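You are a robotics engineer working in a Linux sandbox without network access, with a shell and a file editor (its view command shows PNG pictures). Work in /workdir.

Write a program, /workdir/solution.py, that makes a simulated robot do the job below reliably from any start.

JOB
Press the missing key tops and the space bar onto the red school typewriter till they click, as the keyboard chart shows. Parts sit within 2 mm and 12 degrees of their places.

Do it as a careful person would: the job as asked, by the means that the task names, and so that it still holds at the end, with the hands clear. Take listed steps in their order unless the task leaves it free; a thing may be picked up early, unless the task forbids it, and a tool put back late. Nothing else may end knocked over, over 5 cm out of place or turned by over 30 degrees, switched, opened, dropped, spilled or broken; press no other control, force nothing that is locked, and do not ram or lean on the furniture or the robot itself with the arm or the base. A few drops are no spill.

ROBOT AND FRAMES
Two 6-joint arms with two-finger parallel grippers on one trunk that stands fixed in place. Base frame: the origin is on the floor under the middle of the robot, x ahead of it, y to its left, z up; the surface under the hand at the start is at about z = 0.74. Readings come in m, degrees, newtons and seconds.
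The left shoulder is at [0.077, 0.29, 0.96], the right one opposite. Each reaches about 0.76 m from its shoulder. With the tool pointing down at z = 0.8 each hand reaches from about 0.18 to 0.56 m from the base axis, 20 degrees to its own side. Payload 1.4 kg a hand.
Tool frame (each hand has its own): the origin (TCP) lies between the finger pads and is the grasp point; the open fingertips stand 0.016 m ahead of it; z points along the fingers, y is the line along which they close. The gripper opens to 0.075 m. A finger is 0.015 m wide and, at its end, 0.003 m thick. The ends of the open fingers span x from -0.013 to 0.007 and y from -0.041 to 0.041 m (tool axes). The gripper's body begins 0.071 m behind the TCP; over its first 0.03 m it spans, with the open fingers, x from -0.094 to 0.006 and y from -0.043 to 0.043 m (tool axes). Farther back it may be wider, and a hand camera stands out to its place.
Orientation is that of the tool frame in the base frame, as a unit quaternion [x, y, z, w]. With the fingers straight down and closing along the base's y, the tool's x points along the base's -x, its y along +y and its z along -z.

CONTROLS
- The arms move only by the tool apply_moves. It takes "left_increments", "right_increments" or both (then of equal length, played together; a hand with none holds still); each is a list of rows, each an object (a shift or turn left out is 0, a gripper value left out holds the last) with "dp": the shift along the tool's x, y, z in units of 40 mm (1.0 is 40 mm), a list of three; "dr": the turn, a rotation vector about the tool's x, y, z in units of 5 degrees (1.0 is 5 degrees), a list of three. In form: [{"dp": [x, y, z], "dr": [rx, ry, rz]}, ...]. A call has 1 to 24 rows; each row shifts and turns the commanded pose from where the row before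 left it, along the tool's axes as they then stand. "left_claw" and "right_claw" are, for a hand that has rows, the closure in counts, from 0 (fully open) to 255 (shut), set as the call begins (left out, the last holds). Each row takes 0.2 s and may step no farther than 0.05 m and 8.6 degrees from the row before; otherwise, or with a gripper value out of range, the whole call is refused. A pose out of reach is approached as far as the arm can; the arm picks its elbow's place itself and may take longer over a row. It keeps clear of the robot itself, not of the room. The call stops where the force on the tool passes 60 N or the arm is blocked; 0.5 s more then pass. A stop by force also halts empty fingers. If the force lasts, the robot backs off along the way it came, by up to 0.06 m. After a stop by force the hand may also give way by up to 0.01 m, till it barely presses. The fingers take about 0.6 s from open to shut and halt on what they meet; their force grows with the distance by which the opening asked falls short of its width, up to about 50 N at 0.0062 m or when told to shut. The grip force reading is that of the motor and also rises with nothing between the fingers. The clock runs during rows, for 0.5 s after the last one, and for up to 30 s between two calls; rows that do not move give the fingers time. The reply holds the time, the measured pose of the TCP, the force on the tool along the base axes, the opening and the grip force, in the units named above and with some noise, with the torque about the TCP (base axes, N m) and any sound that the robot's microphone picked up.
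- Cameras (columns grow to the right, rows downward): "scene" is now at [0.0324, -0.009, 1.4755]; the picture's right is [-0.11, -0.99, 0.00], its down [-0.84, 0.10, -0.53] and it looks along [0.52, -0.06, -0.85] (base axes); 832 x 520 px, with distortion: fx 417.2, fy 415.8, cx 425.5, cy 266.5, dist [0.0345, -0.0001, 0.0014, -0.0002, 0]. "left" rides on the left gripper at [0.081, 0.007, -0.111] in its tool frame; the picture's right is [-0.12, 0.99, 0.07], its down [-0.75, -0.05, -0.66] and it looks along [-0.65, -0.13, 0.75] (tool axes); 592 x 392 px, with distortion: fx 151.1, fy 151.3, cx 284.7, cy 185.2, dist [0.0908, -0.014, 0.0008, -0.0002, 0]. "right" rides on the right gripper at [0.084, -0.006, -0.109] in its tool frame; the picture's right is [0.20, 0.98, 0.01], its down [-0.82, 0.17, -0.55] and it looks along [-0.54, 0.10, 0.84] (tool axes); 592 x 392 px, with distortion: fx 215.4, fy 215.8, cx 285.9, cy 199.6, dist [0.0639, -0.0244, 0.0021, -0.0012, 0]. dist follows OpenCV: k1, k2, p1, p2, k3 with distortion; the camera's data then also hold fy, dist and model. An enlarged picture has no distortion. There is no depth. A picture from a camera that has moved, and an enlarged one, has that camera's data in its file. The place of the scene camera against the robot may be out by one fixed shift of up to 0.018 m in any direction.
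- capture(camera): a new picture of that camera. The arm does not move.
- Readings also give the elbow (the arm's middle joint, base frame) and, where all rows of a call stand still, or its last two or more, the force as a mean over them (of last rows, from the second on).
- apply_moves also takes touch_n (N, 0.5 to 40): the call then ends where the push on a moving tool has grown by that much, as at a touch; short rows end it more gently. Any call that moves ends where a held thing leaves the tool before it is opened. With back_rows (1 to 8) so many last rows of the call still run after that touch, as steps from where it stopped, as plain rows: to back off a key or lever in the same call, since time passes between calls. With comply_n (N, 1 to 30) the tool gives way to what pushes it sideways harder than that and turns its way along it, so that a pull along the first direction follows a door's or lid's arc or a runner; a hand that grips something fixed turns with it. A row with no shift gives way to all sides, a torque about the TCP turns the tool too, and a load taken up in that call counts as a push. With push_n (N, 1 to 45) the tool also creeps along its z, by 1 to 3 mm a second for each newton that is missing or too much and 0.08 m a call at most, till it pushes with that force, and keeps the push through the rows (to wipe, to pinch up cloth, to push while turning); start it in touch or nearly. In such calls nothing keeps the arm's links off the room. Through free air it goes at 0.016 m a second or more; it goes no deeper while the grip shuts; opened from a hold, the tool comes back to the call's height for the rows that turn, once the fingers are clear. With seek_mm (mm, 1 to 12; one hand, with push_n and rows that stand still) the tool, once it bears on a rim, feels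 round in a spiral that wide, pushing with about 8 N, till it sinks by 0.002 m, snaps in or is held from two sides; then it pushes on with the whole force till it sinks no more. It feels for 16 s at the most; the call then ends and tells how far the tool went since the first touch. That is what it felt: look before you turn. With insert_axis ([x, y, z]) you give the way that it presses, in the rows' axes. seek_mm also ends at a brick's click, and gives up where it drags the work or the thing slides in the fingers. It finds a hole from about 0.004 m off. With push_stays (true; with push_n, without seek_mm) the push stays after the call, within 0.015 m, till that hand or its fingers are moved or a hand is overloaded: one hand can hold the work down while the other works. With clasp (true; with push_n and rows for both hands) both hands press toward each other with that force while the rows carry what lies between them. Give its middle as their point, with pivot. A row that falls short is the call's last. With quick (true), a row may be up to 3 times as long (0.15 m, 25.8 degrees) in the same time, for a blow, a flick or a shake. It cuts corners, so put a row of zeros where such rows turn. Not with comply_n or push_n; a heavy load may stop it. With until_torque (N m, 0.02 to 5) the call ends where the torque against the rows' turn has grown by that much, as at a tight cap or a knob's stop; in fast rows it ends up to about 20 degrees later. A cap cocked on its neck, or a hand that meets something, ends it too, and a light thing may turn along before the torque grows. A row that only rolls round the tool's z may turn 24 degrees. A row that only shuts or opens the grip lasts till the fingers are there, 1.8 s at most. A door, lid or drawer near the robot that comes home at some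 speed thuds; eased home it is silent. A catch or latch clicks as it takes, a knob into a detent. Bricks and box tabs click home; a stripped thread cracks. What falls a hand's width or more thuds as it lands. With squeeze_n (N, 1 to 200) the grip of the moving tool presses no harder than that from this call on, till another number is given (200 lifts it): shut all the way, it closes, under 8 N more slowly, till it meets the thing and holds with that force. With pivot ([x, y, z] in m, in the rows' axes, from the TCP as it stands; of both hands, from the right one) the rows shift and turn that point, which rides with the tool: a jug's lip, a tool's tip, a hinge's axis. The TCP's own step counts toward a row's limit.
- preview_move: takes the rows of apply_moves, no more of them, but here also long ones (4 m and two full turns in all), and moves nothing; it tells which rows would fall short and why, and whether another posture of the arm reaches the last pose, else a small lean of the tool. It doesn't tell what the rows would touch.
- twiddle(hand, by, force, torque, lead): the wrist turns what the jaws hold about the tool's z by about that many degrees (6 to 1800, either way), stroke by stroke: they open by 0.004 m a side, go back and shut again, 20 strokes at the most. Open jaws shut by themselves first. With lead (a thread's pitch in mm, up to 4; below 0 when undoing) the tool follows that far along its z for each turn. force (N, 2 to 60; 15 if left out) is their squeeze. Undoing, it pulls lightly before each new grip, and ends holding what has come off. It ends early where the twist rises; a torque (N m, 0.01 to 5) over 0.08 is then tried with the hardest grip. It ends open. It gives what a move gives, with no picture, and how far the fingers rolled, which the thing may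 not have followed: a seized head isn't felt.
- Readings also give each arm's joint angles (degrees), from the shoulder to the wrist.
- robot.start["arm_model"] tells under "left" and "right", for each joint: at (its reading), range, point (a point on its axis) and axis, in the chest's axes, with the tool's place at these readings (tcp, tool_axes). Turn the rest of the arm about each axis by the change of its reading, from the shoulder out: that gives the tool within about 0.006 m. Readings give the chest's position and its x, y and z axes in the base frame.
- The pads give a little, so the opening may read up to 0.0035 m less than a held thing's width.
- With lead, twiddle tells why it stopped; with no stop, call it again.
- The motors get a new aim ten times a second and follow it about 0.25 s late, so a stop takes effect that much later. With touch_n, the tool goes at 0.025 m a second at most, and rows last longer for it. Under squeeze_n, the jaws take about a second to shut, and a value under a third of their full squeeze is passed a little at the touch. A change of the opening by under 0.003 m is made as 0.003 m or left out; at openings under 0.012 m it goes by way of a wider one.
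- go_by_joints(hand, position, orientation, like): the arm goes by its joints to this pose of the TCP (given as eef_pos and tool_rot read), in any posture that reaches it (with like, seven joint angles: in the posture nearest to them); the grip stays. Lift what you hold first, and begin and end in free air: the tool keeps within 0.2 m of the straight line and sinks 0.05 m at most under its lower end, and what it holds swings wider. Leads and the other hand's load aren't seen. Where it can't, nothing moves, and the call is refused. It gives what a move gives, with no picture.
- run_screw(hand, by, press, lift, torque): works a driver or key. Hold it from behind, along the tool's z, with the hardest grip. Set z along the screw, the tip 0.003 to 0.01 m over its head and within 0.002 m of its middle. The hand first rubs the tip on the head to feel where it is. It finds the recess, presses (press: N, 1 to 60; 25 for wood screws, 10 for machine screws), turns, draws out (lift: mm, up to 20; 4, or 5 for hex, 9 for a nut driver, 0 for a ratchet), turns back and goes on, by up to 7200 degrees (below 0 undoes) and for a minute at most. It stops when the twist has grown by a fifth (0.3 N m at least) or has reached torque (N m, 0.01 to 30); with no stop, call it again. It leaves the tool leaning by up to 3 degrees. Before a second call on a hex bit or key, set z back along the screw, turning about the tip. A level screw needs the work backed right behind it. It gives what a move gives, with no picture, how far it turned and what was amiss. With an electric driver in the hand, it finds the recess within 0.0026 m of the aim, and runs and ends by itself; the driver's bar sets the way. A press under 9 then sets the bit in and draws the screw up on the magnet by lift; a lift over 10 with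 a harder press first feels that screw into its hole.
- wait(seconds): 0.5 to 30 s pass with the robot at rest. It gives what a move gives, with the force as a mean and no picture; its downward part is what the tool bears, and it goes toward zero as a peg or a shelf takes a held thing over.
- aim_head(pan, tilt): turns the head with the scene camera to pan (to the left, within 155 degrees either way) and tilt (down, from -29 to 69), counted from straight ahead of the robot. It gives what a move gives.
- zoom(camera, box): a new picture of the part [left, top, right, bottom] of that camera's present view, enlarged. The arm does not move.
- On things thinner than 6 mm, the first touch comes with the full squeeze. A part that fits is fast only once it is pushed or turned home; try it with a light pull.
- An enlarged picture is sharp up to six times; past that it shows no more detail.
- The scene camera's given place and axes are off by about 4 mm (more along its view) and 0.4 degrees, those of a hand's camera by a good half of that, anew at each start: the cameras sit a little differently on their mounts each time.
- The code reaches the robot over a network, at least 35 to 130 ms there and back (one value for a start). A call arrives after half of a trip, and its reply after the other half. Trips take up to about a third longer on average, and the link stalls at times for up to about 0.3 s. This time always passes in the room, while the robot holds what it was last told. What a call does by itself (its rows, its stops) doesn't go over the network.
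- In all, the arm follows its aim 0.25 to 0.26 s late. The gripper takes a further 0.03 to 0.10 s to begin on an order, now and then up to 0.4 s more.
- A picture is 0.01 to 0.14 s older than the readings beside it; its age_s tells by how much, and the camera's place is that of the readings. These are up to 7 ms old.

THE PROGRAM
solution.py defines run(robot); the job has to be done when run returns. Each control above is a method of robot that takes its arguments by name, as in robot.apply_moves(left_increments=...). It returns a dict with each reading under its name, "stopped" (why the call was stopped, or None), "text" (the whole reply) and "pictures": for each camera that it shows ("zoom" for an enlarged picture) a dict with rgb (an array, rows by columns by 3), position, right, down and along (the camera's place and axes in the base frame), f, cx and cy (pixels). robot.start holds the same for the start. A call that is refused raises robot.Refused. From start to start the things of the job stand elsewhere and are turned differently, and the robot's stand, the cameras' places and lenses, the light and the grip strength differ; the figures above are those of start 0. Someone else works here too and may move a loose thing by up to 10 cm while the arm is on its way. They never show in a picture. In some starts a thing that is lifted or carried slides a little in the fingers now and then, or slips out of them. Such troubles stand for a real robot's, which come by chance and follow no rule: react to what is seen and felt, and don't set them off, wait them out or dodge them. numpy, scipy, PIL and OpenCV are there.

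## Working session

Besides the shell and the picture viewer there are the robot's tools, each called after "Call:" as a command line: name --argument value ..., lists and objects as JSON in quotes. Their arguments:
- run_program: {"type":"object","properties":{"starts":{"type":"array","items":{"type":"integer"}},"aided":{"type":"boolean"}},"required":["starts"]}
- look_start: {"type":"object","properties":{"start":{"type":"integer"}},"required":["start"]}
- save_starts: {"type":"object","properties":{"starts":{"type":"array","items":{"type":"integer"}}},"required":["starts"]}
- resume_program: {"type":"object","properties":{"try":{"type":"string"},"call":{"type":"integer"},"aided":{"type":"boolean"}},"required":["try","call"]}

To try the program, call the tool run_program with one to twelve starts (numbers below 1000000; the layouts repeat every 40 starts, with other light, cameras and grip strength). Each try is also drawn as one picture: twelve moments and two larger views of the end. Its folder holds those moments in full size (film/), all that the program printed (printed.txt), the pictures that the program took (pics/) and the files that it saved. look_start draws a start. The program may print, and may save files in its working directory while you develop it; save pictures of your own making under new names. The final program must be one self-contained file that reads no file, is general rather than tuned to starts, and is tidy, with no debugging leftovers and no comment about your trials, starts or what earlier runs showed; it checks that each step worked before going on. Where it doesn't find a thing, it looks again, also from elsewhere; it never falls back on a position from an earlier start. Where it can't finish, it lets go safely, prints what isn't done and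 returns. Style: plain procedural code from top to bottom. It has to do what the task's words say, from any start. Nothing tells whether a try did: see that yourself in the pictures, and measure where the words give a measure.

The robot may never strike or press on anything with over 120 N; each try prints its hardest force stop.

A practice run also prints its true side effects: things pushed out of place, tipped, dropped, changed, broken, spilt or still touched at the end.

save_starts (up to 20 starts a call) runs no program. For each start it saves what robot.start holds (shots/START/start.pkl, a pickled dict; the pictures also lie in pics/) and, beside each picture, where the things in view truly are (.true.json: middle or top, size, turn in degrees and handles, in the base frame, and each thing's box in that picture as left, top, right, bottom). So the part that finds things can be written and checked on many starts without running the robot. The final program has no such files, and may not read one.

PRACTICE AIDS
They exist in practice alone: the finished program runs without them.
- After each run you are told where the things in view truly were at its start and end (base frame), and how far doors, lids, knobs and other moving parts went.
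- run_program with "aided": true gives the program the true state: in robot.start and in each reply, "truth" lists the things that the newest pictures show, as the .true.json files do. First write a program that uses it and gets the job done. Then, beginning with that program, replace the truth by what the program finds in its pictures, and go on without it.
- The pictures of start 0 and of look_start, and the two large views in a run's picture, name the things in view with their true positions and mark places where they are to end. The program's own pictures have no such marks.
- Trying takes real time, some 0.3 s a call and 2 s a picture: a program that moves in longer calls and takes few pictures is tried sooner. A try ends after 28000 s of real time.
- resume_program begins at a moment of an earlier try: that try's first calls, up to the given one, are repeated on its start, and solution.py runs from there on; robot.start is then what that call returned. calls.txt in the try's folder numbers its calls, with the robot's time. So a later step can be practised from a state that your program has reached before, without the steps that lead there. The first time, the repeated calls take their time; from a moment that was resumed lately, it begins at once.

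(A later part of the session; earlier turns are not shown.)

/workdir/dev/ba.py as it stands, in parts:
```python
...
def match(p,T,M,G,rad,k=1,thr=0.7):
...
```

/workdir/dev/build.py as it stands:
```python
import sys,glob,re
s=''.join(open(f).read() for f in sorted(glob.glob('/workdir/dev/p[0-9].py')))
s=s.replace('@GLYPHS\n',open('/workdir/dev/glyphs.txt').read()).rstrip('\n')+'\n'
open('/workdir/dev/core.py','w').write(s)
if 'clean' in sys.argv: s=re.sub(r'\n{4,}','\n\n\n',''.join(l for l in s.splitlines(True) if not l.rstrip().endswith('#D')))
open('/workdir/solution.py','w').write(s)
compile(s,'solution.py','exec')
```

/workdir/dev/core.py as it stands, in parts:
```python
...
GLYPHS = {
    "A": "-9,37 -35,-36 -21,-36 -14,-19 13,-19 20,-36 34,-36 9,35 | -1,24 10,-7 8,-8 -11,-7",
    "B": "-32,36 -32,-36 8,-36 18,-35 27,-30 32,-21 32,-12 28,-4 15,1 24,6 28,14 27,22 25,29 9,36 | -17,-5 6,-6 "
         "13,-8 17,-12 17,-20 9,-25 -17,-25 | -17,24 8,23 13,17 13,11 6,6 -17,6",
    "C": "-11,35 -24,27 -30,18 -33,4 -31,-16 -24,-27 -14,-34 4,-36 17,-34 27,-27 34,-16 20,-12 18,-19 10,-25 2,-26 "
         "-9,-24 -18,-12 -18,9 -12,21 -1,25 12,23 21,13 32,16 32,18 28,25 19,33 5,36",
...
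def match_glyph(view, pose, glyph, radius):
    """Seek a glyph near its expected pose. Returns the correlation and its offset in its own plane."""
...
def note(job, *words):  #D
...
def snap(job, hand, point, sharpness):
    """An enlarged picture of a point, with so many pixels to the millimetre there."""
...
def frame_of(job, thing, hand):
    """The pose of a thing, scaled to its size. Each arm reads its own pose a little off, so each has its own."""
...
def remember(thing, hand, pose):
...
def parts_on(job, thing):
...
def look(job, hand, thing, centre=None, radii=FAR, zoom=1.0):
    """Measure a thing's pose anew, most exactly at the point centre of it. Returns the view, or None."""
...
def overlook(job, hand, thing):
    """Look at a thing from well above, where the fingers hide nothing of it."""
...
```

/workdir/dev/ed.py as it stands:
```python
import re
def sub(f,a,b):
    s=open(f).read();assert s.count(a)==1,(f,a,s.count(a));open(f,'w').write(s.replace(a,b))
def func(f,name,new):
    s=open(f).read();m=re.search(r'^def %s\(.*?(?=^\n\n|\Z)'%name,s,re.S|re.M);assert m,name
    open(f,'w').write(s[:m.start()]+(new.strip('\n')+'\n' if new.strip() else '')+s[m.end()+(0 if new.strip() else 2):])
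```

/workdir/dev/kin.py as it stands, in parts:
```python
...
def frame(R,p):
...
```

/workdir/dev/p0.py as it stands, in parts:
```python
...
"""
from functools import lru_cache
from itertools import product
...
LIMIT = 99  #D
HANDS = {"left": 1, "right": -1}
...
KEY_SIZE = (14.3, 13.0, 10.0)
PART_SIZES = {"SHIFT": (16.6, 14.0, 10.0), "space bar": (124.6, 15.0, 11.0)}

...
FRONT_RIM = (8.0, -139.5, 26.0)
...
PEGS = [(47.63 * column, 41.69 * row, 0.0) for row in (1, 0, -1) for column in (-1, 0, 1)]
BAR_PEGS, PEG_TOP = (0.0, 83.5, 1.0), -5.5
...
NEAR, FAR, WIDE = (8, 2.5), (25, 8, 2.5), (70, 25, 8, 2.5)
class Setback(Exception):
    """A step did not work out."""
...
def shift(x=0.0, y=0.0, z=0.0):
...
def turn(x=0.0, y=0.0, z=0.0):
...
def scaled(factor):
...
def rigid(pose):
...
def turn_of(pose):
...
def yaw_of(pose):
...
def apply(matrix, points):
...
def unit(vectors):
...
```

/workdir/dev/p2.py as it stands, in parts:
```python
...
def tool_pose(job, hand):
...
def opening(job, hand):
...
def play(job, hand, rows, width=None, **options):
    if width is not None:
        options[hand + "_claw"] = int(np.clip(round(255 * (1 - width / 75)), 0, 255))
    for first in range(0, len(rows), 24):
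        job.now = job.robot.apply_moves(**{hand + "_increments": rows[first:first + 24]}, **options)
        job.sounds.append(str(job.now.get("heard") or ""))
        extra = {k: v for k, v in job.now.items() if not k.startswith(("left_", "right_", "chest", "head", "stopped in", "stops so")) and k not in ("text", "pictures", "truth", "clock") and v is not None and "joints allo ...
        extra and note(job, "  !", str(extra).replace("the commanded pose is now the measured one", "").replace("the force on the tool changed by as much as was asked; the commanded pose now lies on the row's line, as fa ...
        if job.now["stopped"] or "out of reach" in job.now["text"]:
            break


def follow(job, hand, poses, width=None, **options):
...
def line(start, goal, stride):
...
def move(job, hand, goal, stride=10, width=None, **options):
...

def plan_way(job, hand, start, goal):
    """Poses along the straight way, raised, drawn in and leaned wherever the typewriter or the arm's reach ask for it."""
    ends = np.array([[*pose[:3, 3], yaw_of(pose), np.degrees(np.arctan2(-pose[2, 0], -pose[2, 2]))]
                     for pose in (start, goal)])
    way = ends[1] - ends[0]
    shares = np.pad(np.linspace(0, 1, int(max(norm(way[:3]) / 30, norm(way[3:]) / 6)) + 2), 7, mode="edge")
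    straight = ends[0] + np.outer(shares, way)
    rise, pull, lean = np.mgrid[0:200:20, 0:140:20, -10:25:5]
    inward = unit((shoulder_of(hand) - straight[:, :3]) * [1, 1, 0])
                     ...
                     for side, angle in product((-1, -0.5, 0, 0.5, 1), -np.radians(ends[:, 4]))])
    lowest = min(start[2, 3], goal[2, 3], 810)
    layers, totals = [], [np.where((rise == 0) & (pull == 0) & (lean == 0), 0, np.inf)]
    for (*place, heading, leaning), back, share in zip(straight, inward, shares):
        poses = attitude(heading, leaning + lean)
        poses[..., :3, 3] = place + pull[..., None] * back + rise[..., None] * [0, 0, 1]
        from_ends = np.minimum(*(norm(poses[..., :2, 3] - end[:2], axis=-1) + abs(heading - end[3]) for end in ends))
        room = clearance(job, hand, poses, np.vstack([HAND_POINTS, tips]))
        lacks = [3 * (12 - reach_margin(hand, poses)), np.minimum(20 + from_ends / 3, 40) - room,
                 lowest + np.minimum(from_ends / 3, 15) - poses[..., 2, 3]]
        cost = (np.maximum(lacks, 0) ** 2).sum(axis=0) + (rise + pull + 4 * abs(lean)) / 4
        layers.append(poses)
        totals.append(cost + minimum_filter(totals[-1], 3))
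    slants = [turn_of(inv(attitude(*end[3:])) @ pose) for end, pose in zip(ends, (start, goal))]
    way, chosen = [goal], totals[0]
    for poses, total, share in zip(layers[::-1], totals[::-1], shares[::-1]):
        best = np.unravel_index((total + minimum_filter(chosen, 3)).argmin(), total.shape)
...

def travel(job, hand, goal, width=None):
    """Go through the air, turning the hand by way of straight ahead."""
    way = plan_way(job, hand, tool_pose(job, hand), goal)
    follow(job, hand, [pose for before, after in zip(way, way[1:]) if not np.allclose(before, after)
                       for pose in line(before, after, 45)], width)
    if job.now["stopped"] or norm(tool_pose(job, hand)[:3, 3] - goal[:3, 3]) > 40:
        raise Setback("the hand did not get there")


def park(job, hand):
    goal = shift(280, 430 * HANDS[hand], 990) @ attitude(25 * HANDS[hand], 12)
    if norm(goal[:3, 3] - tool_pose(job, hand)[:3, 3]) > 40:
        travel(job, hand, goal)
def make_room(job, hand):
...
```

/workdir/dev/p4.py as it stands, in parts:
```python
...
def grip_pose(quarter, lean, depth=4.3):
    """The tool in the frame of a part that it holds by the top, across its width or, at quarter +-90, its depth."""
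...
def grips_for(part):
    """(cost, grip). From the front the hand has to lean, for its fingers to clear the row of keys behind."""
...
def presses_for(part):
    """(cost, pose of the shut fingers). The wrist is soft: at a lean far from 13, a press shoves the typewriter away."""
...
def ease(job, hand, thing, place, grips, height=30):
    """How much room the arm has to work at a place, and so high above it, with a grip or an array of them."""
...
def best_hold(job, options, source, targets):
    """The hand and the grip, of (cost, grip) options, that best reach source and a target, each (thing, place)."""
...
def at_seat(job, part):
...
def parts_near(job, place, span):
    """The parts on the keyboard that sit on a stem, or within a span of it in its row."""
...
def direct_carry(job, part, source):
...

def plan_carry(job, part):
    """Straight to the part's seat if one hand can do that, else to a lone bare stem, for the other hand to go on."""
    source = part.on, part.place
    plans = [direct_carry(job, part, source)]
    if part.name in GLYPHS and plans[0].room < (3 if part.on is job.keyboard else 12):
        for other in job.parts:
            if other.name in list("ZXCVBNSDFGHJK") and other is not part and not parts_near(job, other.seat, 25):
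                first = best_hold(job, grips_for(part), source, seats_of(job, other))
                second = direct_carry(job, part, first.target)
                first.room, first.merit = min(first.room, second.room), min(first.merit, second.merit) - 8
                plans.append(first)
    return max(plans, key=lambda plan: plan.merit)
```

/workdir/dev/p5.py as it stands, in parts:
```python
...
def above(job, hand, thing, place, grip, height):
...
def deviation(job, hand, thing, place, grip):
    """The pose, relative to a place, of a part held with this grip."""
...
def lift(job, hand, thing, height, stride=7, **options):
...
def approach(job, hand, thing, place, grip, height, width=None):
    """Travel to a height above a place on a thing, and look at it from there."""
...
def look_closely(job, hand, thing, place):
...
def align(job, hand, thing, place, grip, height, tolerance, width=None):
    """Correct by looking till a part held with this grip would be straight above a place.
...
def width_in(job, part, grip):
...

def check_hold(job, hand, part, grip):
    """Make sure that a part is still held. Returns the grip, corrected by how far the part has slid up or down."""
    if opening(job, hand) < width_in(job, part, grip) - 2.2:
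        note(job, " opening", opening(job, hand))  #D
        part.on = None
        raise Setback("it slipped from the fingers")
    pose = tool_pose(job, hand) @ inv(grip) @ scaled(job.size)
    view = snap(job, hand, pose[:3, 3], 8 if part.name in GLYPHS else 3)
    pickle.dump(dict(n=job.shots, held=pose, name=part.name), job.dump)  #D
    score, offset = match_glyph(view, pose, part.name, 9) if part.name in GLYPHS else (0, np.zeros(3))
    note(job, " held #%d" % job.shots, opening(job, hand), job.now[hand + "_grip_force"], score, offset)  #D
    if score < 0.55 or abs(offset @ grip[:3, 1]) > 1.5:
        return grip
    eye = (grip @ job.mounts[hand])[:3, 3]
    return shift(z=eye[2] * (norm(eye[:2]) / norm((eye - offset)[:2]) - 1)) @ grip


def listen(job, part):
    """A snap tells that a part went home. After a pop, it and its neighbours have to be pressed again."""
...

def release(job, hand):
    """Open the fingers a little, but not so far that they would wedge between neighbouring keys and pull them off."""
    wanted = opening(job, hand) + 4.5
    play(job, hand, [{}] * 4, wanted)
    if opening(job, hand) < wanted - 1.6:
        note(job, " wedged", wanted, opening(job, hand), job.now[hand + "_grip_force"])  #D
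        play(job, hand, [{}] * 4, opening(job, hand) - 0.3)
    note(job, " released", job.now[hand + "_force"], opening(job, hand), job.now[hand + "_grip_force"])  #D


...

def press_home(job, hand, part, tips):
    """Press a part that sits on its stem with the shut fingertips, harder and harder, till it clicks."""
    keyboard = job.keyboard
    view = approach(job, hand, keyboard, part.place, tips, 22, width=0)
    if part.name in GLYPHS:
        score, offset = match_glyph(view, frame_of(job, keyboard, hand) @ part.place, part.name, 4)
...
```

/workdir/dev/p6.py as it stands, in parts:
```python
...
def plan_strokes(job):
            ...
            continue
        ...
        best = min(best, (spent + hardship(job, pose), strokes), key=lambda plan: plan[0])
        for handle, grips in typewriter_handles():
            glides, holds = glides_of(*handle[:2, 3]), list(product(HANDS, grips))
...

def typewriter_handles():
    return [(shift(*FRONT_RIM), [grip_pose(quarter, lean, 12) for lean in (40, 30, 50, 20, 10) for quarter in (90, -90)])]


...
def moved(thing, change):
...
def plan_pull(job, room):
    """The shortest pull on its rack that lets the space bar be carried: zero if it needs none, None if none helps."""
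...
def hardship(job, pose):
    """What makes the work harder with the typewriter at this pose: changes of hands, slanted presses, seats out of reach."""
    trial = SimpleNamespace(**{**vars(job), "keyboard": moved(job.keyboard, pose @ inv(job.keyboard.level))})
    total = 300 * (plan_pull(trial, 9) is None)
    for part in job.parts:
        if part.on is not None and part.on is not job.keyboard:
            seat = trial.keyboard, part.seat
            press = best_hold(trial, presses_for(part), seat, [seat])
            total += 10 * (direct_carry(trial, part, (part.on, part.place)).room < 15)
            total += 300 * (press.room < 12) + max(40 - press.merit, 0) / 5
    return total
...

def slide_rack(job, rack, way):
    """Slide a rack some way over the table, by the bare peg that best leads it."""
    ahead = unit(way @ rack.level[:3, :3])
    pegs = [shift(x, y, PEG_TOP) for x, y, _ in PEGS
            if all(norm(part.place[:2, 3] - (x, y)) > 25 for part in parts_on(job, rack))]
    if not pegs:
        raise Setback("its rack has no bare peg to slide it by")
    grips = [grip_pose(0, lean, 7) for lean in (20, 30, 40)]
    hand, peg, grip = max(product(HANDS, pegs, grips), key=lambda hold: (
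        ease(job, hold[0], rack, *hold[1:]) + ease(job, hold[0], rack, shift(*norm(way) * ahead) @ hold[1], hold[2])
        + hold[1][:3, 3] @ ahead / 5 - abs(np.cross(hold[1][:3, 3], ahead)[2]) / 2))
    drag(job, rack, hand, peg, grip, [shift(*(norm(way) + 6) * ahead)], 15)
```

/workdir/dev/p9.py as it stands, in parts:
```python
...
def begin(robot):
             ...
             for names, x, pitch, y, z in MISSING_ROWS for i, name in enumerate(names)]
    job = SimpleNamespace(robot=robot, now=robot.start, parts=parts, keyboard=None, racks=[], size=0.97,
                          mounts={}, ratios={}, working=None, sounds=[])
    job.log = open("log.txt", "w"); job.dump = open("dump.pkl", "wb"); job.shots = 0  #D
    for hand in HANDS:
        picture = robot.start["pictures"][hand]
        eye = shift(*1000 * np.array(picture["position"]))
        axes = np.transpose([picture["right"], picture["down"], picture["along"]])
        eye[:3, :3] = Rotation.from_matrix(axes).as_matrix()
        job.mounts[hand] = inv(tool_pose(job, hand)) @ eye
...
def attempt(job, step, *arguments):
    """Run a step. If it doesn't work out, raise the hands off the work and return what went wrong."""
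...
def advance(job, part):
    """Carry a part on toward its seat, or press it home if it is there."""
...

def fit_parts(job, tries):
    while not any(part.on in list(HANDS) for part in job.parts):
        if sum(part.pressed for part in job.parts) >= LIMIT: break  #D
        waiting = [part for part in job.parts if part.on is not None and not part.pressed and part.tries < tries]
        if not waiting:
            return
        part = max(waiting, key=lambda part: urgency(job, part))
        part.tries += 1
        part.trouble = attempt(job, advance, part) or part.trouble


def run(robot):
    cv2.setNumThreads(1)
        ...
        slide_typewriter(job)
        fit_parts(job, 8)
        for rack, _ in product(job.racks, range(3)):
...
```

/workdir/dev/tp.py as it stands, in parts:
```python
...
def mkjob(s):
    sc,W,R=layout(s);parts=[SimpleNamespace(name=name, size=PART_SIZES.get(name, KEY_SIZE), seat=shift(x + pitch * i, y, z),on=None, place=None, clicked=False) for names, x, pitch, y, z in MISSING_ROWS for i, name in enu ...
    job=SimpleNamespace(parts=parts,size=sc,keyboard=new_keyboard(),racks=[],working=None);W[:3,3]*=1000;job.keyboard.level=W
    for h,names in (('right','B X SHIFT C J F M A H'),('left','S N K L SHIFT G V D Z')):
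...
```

View /workdir/tmp/a.png

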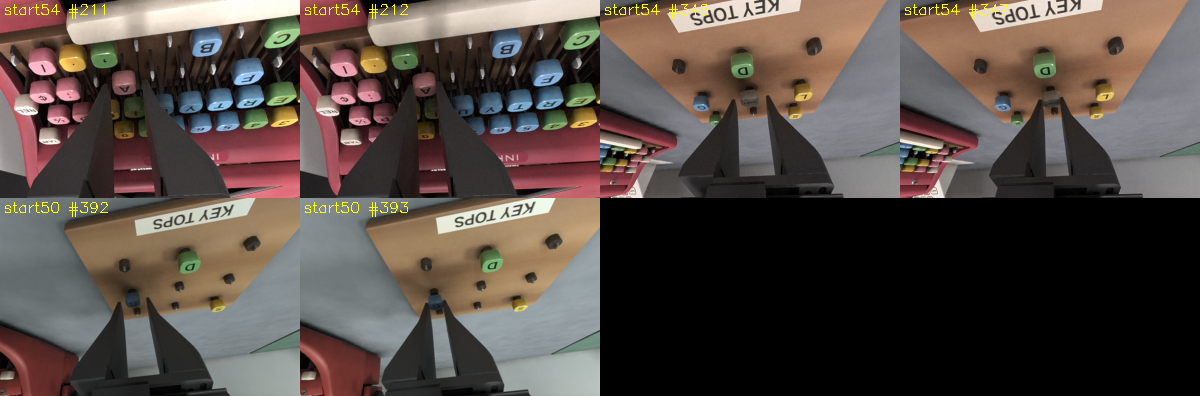

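```bash
cd /workdir && dev/lg.sh 024_start67 106 147 260 | grep -v align | head -14; cd dev && cat > e2.py <<'E'
from ed import *
sub('p0.py','"SHIFT": (16.6, 14.0, 10.0)','"SHIFT": (16.7, 13.0, 10.0)')
func('p4.py','plan_carry','''def lone_stems(job, parts):
    """The seats of these parts that are bare, with room for the fingers on both sides."""
    return [(job.keyboard, part.seat) for part in parts
            if part.name in list("ZXCVBNSDFGHJK") and not parts_near(job, part.seat, 25)]


def bare_pegs(job, racks):
    return [(rack, shift(*peg)) for rack in racks for peg in PEGS
            if all(norm(part.place[:2, 3] - peg[:2]) > 25 for part in parts_on(job, rack))]


def carry_via(job, part, stops):
    """The best carry to a stop, (thing, place), from which the part can later go on to its seat."""
    plans = [SimpleNamespace(room=-np.inf, merit=-np.inf)]
    for stop in stops:
        first = best_hold(job, grips_for(part), (part.on, part.place), [stop])
        second = direct_carry(job, part, stop)
        first.room, first.merit = min(first.room, second.room), min(first.merit, second.merit) - 8
        plans.append(first)
    return max(plans, key=lambda plan: plan.merit)


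def plan_carry(job, part):
    """Straight to the part's seat if one hand can do that, else to a later key's stem, for the other hand to go on."""
    plan = direct_carry(job, part, (part.on, part.place))
    if part.name in GLYPHS and plan.room < (3 if part.on is job.keyboard else 12):
        return max(plan, carry_via(job, part, lone_stems(job, job.parts[part.rank + 1:])), key=lambda plan: plan.merit)
    return plan
''')
func('p5.py','pick','''def rise_of(pose, eye, offset):
    """How far a letter stands above a pose, from the offset by which it shows there."""
    eye = apply(inv(pose), eye)
    return eye[2] * (1 - norm(eye[:2]) / norm((eye - offset)[:2]))


def inspect(job, hand, part, view):
    """How far a key stands above its place. Glare may hide its letter, so look from three sides before giving it up."""
    for aside in (0, 30, -60):
        if aside:
            move(job, hand, shift(z=12) @ tool_pose(job, hand) @ shift(y=aside))
            view = look_closely(job, hand, part.on, part.place)
        pose = frame_of(job, part.on, hand) @ part.place
        score, offset = match_glyph(view, pose, part.name, 4)
        note(job, " inspect #%d" % job.shots, score, offset, rise_of(pose, view.eye, offset))  #D
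        if score > 0.7:
            return rise_of(pose, view.eye, offset)
    part.on, part.place = None, pose
    raise Setback("it is no longer in its place")


def pick(job, hand, part, grip):
    """Take a part from where it sits. Returns the tool's pose in the part's frame."""
    thing, place, width = part.on, part.place, width_in(job, part, grip)
    spare = 7 if thing is job.keyboard else 11
    view = approach(job, hand, thing, place, grip, 35, width + spare)
    if part.name in GLYPHS:
        inspect(job, hand, part, view)
    align(job, hand, thing, place, grip, 9, (spare / 4.4, spare / 4.4, 3, 3, 3, 3))
    align(job, hand, thing, place, grip, 0, (0.8, 0.8, 0.6, 2, 2, 2))
    play(job, hand, [{}] * 6, 0, squeeze_n=6)
    job.now["stopped"] and note(job, job.now["text"])  #D
    if abs(opening(job, hand) - width) > 1.2 or look(job, hand, thing, place[:3, 3], NEAR) is None:
        note(job, " opening", opening(job, hand))  #D
        play(job, hand, [{}] * 4, width + spare)
        raise Setback("the fingers did not close on it")
    part.on, part.clicked = hand, False
    held = inv(tool_pose(job, hand)) @ rigid(frame_of(job, thing, hand) @ place)
    note(job, " gripped", opening(job, hand), width, job.now[hand + "_grip_force"], held[:3, 3], turn_of(held @ grip), *job.info)  #D
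    squared = turn(y=turn_of(held @ grip)[1]) @ inv(grip)
    squared[:3, 3] = held[:3, 3] * [1, 0, 1]
    lift(job, hand, thing, 35, 5, width=0, squeeze_n=12 if part.name in GLYPHS else 20)
    return inv(squared)
''')
func('p5.py','check_hold','''def check_hold(job, hand, part, grip):
    """The grip, corrected by how far the part has slid up or down in the fingers."""
    if part.name not in GLYPHS:
        return grip
    pose = tool_pose(job, hand) @ inv(grip) @ scaled(job.size)
    view = snap(job, hand, pose[:3, 3], 8)
    pickle.dump(dict(n=job.shots, held=pose, name=part.name), job.dump)  #D
    score, offset = match_glyph(view, pose, part.name, 9)
    note(job, " held #%d" % job.shots, opening(job, hand), job.now[hand + "_grip_force"], score, offset)  #D
    if score < 0.55 or abs(offset @ grip[:3, 1]) > 1.5:
        return grip
    return shift(z=-rise_of(pose, view.eye, offset)) @ grip
''')
func('p5.py','release','''def release(job, hand, part, thing, place):
    part.on, part.place = thing, place
    play(job, hand, [{}] * 4, opening(job, hand) + 4.5)
    note(job, " released", job.now[hand + "_force"], opening(job, hand))  #D
    lift(job, hand, thing, 22, 4)
''')
sub('p5.py','''                release(job, hand)
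                part.on, part.place = thing, place
                lift(job, hand, thing, 22, 4)
''','''                release(job, hand, part, thing, place)
''')
func('p5.py','press_home','''def push(job, hand, thing, force):
    down = -unit(frame_of(job, thing, hand)[:3, 2]) @ tool_pose(job, hand)[:3, :3]
    play(job, hand, [{}] * 8, push_n=force, insert_axis=down.tolist())


def press_home(job, hand, part, tips):
    """Press a part that sits on its stem with the shut fingertips, harder and harder, till it clicks."""
    keyboard, lettered = job.keyboard, part.name in GLYPHS
    view = approach(job, hand, keyboard, part.seat, tips, 22, width=0)
    if lettered:
        part.clicked = inspect(job, hand, part, view) < (0.8 if part.clicked else 0.4)
    if not part.clicked:
        align(job, hand, keyboard, part.seat, tips, 6, (1.5, 1.5, 3, 4, 4, 4))
        push(job, hand, keyboard, 8)
        seen = look(job, hand, keyboard, part.seat[:3, 3], NEAR)
        height = deviation(job, hand, keyboard, part.seat, tips)[2, 3] if seen else 0
        note(job, " touched", deviation(job, hand, keyboard, part.seat, tips)[:3, 3], job.now[hand + "_force"], *job.info)  #D
        for force in (20, 30, 40, 45, 48, 51):
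            listen(job, part)
            if part.clicked or abs(height) > 3.5:
                break
            if force <= 45:
                push(job, hand, keyboard, force)
            else:
                lift(job, hand, keyboard, -3, 1)
            note(job, " pushed", deviation(job, hand, keyboard, part.seat, tips)[:3, 3], job.now[hand + "_force"], force)  #D
        lift(job, hand, keyboard, 12 + force, 10)
        listen(job, part)
        if abs(height) > 3.5:
            part.on, part.place = (keyboard, part.seat @ shift(z=height)) if height > 0 else (None, tool_pose(job, hand))
            raise Setback("it does not sit on its stem")
        move(job, hand, above(job, hand, keyboard, part.seat, tips, 22))
        if lettered:
            part.clicked = inspect(job, hand, part, look_closely(job, hand, keyboard, part.seat)) < (0.8 if part.clicked else 0.4)
    note(job, " SEATED", part.name.split()[-1], part.clicked)  #D
    part.pressed = part.clicked
    if not part.pressed:
        raise Setback("it did not click")
''')
sub('p2.py','''        if job.now["stopped"] or "out of reach" in job.now["text"]:
''','''        for part in job.parts:
            if part.on == hand and (opening(job, hand) < 7 or "left the tool" in job.now["text"]):
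                part.on, part.place = None, tool_pose(job, hand)
                raise Setback("it slipped from the fingers")
        if job.now["stopped"] or "out of reach" in job.now["text"]:
''')
func('p6.py','typewriter_handles','''def typewriter_handles():
    return [(shift(*FRONT_RIM), [grip_pose(quarter, lean, 12) for lean in (20, 30, 10, 40, 50) for quarter in (90, -90)])]
''')
func('p6.py','drag','''def haul(job, hand, way, squeeze):
    """Bring the gripping hand along a way. The arm is soft, so its aim has to run ahead, and is taken back at the end."""
    aim = way[0]
    play(job, hand, [{}] * 3, 0, squeeze_n=squeeze)
    for _ in range(len(way) + 4):
        reached = tool_pose(job, hand)
        ahead = way[1 + np.argmin([norm((pose - reached)[:3, 3]) for pose in way]):]
        note(job, " haul", len(ahead), (aim - reached)[:3, 3], turn_of(inv(aim) @ reached), opening(job, hand), job.now[hand + "_force"])  #D
        if not ahead or job.now["stopped"] or opening(job, hand) < 2 or norm((aim - reached)[:3, 3]) > 100:
            break
        aim = aim @ inv(reached) @ ahead[0]
        move(job, hand, ahead[0], 11)
    if not job.now["stopped"]:
        move(job, hand, tool_pose(job, hand) @ inv(aim) @ tool_pose(job, hand))


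def drag(job, thing, hand, handle, grip, glide, squeeze):
    """Take a thing by a handle and slide it over the table through the poses of a glide."""
    make_room(job, hand)
    approach(job, hand, thing, handle, grip, 80, 25)
    for height in (55, 35, 20, 8, 0, 0):
        move(job, hand, above(job, hand, thing, handle, grip, height), 5)
        look(job, hand, thing, handle[:3, 3], NEAR)
    before = apply(thing.level, thing.middle)
    note(job, " at handle", yaw_of(grip) - 90, np.degrees(np.arcsin(-grip[2, 0])), deviation(job, hand, thing, handle, grip)[:3, 3], job.now[hand + "_force"], *job.info)  #D
    play(job, hand, [{}] * 6, 0, squeeze_n=6)
    held = 2 < opening(job, hand) < 20
    if held:
        start = tool_pose(job, hand)
        haul(job, hand, [start] + [thing.level @ step @ inv(thing.level) @ start for step in glide], squeeze)
        note(job, " eased", opening(job, hand), job.now[hand + "_force"], job.now[hand + "_wrist_torque"])  #D
        remember(thing, hand, tool_pose(job, hand) @ inv(start) @ thing.seen[hand])
    play(job, hand, [{}] * 4, 25)
    lift(job, hand, thing, 80)
    if look(job, hand, thing) is None:
        overlook(job, hand, thing)
    note(job, " slid", thing.level[:3, 3], yaw_of(thing.level), *job.info, *[(t["centre"], t["yaw"]) for t in job.truth or [] if "typew" in t["name"]])  #D
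    thing.slid = thing.slid + (apply(thing.level, thing.middle) - before) * [1, 1, 0]
    if not held:
        raise Setback("the fingers found no hold to slide it by")
''')
sub('p6.py','''            total += 10 * (direct_carry(trial, part, (part.on, part.place)).room < 15)
''','''            total += np.clip((56 - direct_carry(trial, part, (part.on, part.place)).merit) / 2, 0, 10)
''')
sub('p6.py','''"keyboard": moved(job.keyboard, pose @ inv(job.keyboard.level))})''','''"working": None, "keyboard": moved(job.keyboard, pose @ inv(job.keyboard.level))})''')
func('p6.py','slide_rack','''def slide_rack(job, rack, way):
    """Slide a rack some way over the table, by the bare peg that best leads it."""
    ahead = unit(way @ rack.level[:3, :3])
    pegs = [peg @ shift(z=PEG_TOP) for _, peg in bare_pegs(job, [rack])]
    if not pegs:
        raise Setback("its rack has no bare peg to slide it by")
    grips = [grip_pose(0, lean, 7) for lean in (20, 30, 40)]
    hand, peg, grip = max(product(HANDS, pegs, grips), key=lambda hold: (
        ease(job, hold[0], rack, *hold[1:]) + ease(job, hold[0], rack, shift(*norm(way) * ahead) @ hold[1], hold[2])
        + hold[1][:3, 3] @ ahead / 5 - abs(np.cross(hold[1][:3, 3], ahead)[2]) / 2))
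    drag(job, rack, hand, peg, grip, line(shift(), shift(*(norm(way) + 3) * ahead), 20), 15)
''')
sub('p9.py','''    job = SimpleNamespace(robot''','''    for rank, part in enumerate(parts):
        part.rank = rank
    job = SimpleNamespace(robot''')
func('p9.py','advance','''def advance(job, part, plan=None):
    """Carry a part as planned, or else on toward its seat, or press it home if it is there."""
    if part.name == "space bar" and np.any(plan_pull(job, 9)):
        slide_rack(job, part.on, plan_pull(job, 9))
    source = part.on, part.place
    hold = plan or (best_hold(job, presses_for(part), source, [source]) if at_seat(job, part) else plan_carry(job, part))
    note(job, "PRESS" if at_seat(job, part) else "PART", part.name, hold.hand, hold.room, yaw_of(hold.grip) - 90, np.degrees(np.arcsin(-hold.grip[2, 0])), hold.target[1][:2, 3], time.process_time())  #D
    if hold.room < 3:
        raise Setback("it is out of reach")
    make_room(job, hold.hand)
    if hold.hand not in job.keyboard.seen:
        overlook(job, hold.hand, job.keyboard)
    elif at_seat(job, part):
        press_home(job, hold.hand, part, hold.grip)
    elif hold.target[0] is job.keyboard and any(other is not part for other in parts_near(job, hold.target[1], 5)):
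        raise Setback("its stem is taken")
    else:
        grip = pick(job, hold.hand, part, hold.grip)
        for target in (hold.target, hold.target, source, source):
            if part.on == hold.hand:
                part.trouble = attempt(job, set_down, hold.hand, part, grip, *target) or part.trouble
''')
func('p9.py','urgency','''def errand(job, part):
    """A carry that a key needs before its turn, or None.

    It leaves its peg if that is wanted as a handle. It changes racks, by way of a stem, if no stem to change hands on
    will be left at its turn.
    """
    if part.name not in GLYPHS or part.on is None or at_seat(job, part):
        return None
    bar_waits = np.any(plan_pull(job, 9))
    pegs = [] if bar_waits else bare_pegs(job, job.racks)
    if part.on is job.keyboard:
        plan = carry_via(job, part, pegs)
    elif any(not at_seat(job, other) for other in parts_on(job, job.keyboard)):
        return None
    elif (bar_waits and part.on is job.parts[0].on and np.allclose(part.place[:3, 3], PEGS[7])
          or plan_carry(job, part).room < 10 and any(direct_carry(job, part, peg).room > 14 for peg in pegs)):
        plan = carry_via(job, part, lone_stems(job, [other for other in job.parts[-9:] if other is not part]))
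    else:
        return None
    return plan if plan.room > 9 else None
''')
func('p9.py','fit_parts','''def fit_parts(job, tries):
    """Fill each row from the right: between two fitted keys the fingers would have no room to let go."""
    while not any(part.on in list(HANDS) for part in job.parts):
        if sum(part.pressed for part in job.parts) >= LIMIT: break  #D
        waiting = [part for part in job.parts if part.on is not None and not part.pressed and part.tries < tries]
        if not waiting:
            return
        errands = ((part, errand(job, part)) for part in waiting[1:] if waiting[0].on is not job.keyboard)
        part, plan = next((entry for entry in errands if entry[1]), (waiting[0], None))
        part.tries += 1
        part.trouble = attempt(job, advance, part, plan) or part.trouble
''')
sub('p9.py','''        for hand in HANDS:
            if tool_pose(job, hand)[2, 3] < 870:
                move(job, hand, shift(z=35) @ tool_pose(job, hand), 5)
''','''        for hand in HANDS:
            if tool_pose(job, hand)[2, 3] < 870:
                with suppress(Setback):
                    move(job, hand, shift(z=35) @ tool_pose(job, hand), 5)
''')
sub('p0.py','from functools','from contextlib import suppress\nfrom functools')
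sub('p9.py','fit_parts(job, 8)','fit_parts(job, 10)')
E
python3 e2.py && cd .. && python3 dev/build.py && cat > dev/sm.py <<'E'
import sys,re,glob
for run in sys.argv[1:]:
  for d in sorted(glob.glob('/workdir/runs/%s/log.txt'%run)):
    t=open(d).read();ok=0;fs=[];out=[];seq=[]
    for b in re.split(r'\n(?= *[\d.]+ (?:PART|PRESS|STROKES|FETCH))',t)[1:]:
        m=re.match(r' *([\d.]+) (PART|PRESS) (space bar|\S+) (\S)\S+ (\S+) (\S+) (\S+)',b)
        snd=re.findall(r"heard'?:? '?([a-z, ]+)",b);sb=re.findall(r'SETBACK (.*)',b);ns=re.findall(r'#(\d+)',b) or ['?']
        if not m:
            if sb: out.append('  '+b.strip()[:22]+' #%s-%s '%(ns[0],ns[-1])+'; '.join(sb))
            continue
        low=re.findall(r'lower (\S+) \[ *(\S+) +(\S+) +(\S+?) *\]',b);pu=re.findall(r'pushed .* (\d+)\n',b+'\n');ins=re.findall(r'inspect #\d+ (\S+) .* (\S+)\n',b+'\n')
        if m[2]=='PRESS' and 'SEATED' in b: fs.append(pu[-1] if pu else '8' if 'touched' in b else '-')
        if 'gripped' in b: seq.append(m[3][:2]+('' if abs(float(m[6]))<1 else "'"))
        if not sb and 'pop' not in snd and len(low)<=2 and 'limit' not in b and all(float(i[0])>.7 for i in ins): continue
        o='  %s %s %s %s q%.0f l%.0f #%s-%s '%(m[1],m[2],m[3],m[4],float(m[6]),float(m[7]),ns[0],ns[-1])+' '.join([*re.findall(r'opening (\S+)',b)[:1],*['%s:%.1f'%(x[0],float(x[3])) for x in low],*re.findall(r'limit at \d+',b)[:1],','.join(snd),*sb,*['i%s/%s'%i for i in ins]])
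        if not out or o.split()[1:]!=out[-1].split()[1:]: out.append(o)
    print('==',d.split('/')[-2],*re.findall(r'\d size (\S+)\n',t),'drags',t.count(' at handle'),' '.join(seq),'|',' '.join('%sx%d'%(f,fs.count(f)) for f in sorted(set(fs))));out and print('\n'.join(out))
E
```

```text
 106.3 overlook right #76 (23, 23, 0, 0, 0.22) [11.4, 15.1, 2.4]
 106.3 PART space bar right 7.71 90.0 25.0 [8. -124.6] 21.69
 111.3 approach 35 #77 (12, 12, 16, 16, 0.15) [-1.1, -4.1, 4.7]
 120.0 gripped 14.3 14.64 7.8 [1.9 -0.25 11.61] [-0.11 -0.06 -0.18] #82 (11, 11, 17, 21, 0.17) [0.5, 0.6, 0.5]
 123.0 ! {'right hand out of reach, ': 'row 1 (row 1: joint 4 at its end (1 is at the shoulder); short by 0.009 m and 0.0 degrees)'}
 123.0 SETBACK the hand did not get there
 124.5 ! {'right hand out of reach, ': 'row 4 (row 4: joint 4 at its end (1 is at the shoulder); short by 0.005 m and 0.0 degrees)'}
 125.9 ! {'right hand out of reach, ': 'row 4 (row 4: joint 4 at its end (1 is at the shoulder); short by 0.009 m and 2.0 degrees)'}
 125.9 SETBACK the hand did not get there
 127.1 approach 45 #83 (13, 13, 22, 22, 0.16) [-0.2, -7.0, 2.7]
 127.1 held #84 13.9 16.6 0 [0. 0. 0.]
 142.2 held #95 13.9 16.2 0 [0. 0. 0.]
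 143.9 lower 0 [-0.34 -1.71 -0.64] [0.12 0.21 0.06] [3.3, 0.2, -0.2] #96 (6, 11, 41, 45, 0.12) [0.0, 2.3, 0.9]
 145.4 released [-2.1, 0.9, 0.6] 18.9 0.1
```

```bash
cd /workdir/dev && grep -c "def errand" p9.py && cat > e3.py <<'E'
from ed import *
func('p2.py','travel','''def travel(job, hand, goal, width=None):
    """Go through the air, turning the hand by way of straight ahead. Where the arm falls short, keep farther in."""
    for margin in (12, 20, 28, 36):
        way = plan_way(job, hand, tool_pose(job, hand), goal, margin)
        follow(job, hand, [pose for before, after in zip(way, way[1:]) if not np.allclose(before, after)
                           for pose in line(before, after, 45)], width)
        if job.now["stopped"]:
            break
        if norm(tool_pose(job, hand)[:3, 3] - goal[:3, 3]) < 40:
            return
    raise Setback("the hand did not get there")
''')
sub('p2.py','def plan_way(job, hand, start, goal):','def plan_way(job, hand, start, goal, margin):')
sub('p2.py','3 * (12 - reach_margin','3 * (margin - reach_margin')
E
python3 e3.py && cd .. && python3 dev/build.py && cd dev && sed -i 's/job=SimpleNamespace(parts=parts/[setattr(p,"rank",i) for i,p in enumerate(parts)];job=SimpleNamespace(parts=parts/' tp.py && (python3 tp.py 3 8 10 14 15 16 20 21 4 9 12 25 34 > ../tmp/a.txt &  python3 tp.py 23 24 27 28 29 30 32 37 0 1 2 6 11 13 > ../tmp/b.txt; wait); cat ../tmp/a.txt ../tmp/b.txt
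```

```text
1
3 855 | l8,-139 q90 l20 n10/2>(480,88,-53) i18 | r8,-139 q90 l40 n7/1>(459,21,-24) i6 => 23  pull 0 15s
8 164 | r8,-139 q90 l20 n5/1>(569,-62,-15) i22 => 11  pull 0 2s
10 53 | l8,-139 q-90 l20 n3/1>(552,40,1) i14 => 13  pull 0 2s
14 94 => 94 sp B C X F A pull 0 6s
15 47 | l8,-139 q-90 l20 n5/1>(536,-17,-2) i11 => 2  pull 0 1s
16 5662 | l8,-139 q90 l40 n10/3>(584,91,-48) i3 | l8,-139 q90 l20 n3/2>(598,48,-39) i1 | r8,-139 q90 l40 n8/1>(559,-16,-5) i0 => 10 sp pull 0 20s
20 96 | r8,-139 q90 l20 n5/1>(565,-70,-10) i40 => 11 sp pull 25 4s
21 69 | l8,-139 q-90 l40 n3/2>(656,-22,4) i0 | l8,-139 q-90 l40 n5/1>(559,-13,-1) i5 => 10 sp pull 25 7s
4 13 => 13 A pull 0 0s
9 17 => 17 L pull 0 0s
12 7 => 7  pull 0 0s
25 12 => 12  pull 0 0s
34 62 => 62 Z pull 0 4s
23 109 | r8,-139 q90 l20 n5/1>(561,-70,-9) i6 => 11 sp pull 25 3s
24 392 | l8,-139 q-90 l20 n7/1>(575,67,16) i5 => 10 sp pull 80 3s
27 5627 | l8,-139 q90 l40 n8/1>(592,-12,-54) i0 => 99 sp C X F A pull 0 17s
28 68 | l8,-139 q-90 l40 n4/1>(574,-43,-5) i34 => 11 sp pull 25 4s
29 82 | r8,-139 q90 l20 n4/1>(574,-77,-6) i5 => 11  pull 0 2s
30 390 | l8,-139 q-90 l20 n4/1>(564,68,23) i0 => 15 sp pull 0 6s
32 57 => 57 sp L K pull 45 2s
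37 5617 | l8,-139 q90 l40 n10/2>(547,2,-49) i0 | l8,-139 q90 l10 n6/1>(557,-70,-27) i0 => 10  pull 0 12s
1 13 => 13  pull 0 0s
2 14 => 14  pull 0 0s
13 16 => 16  pull 0 0s
```

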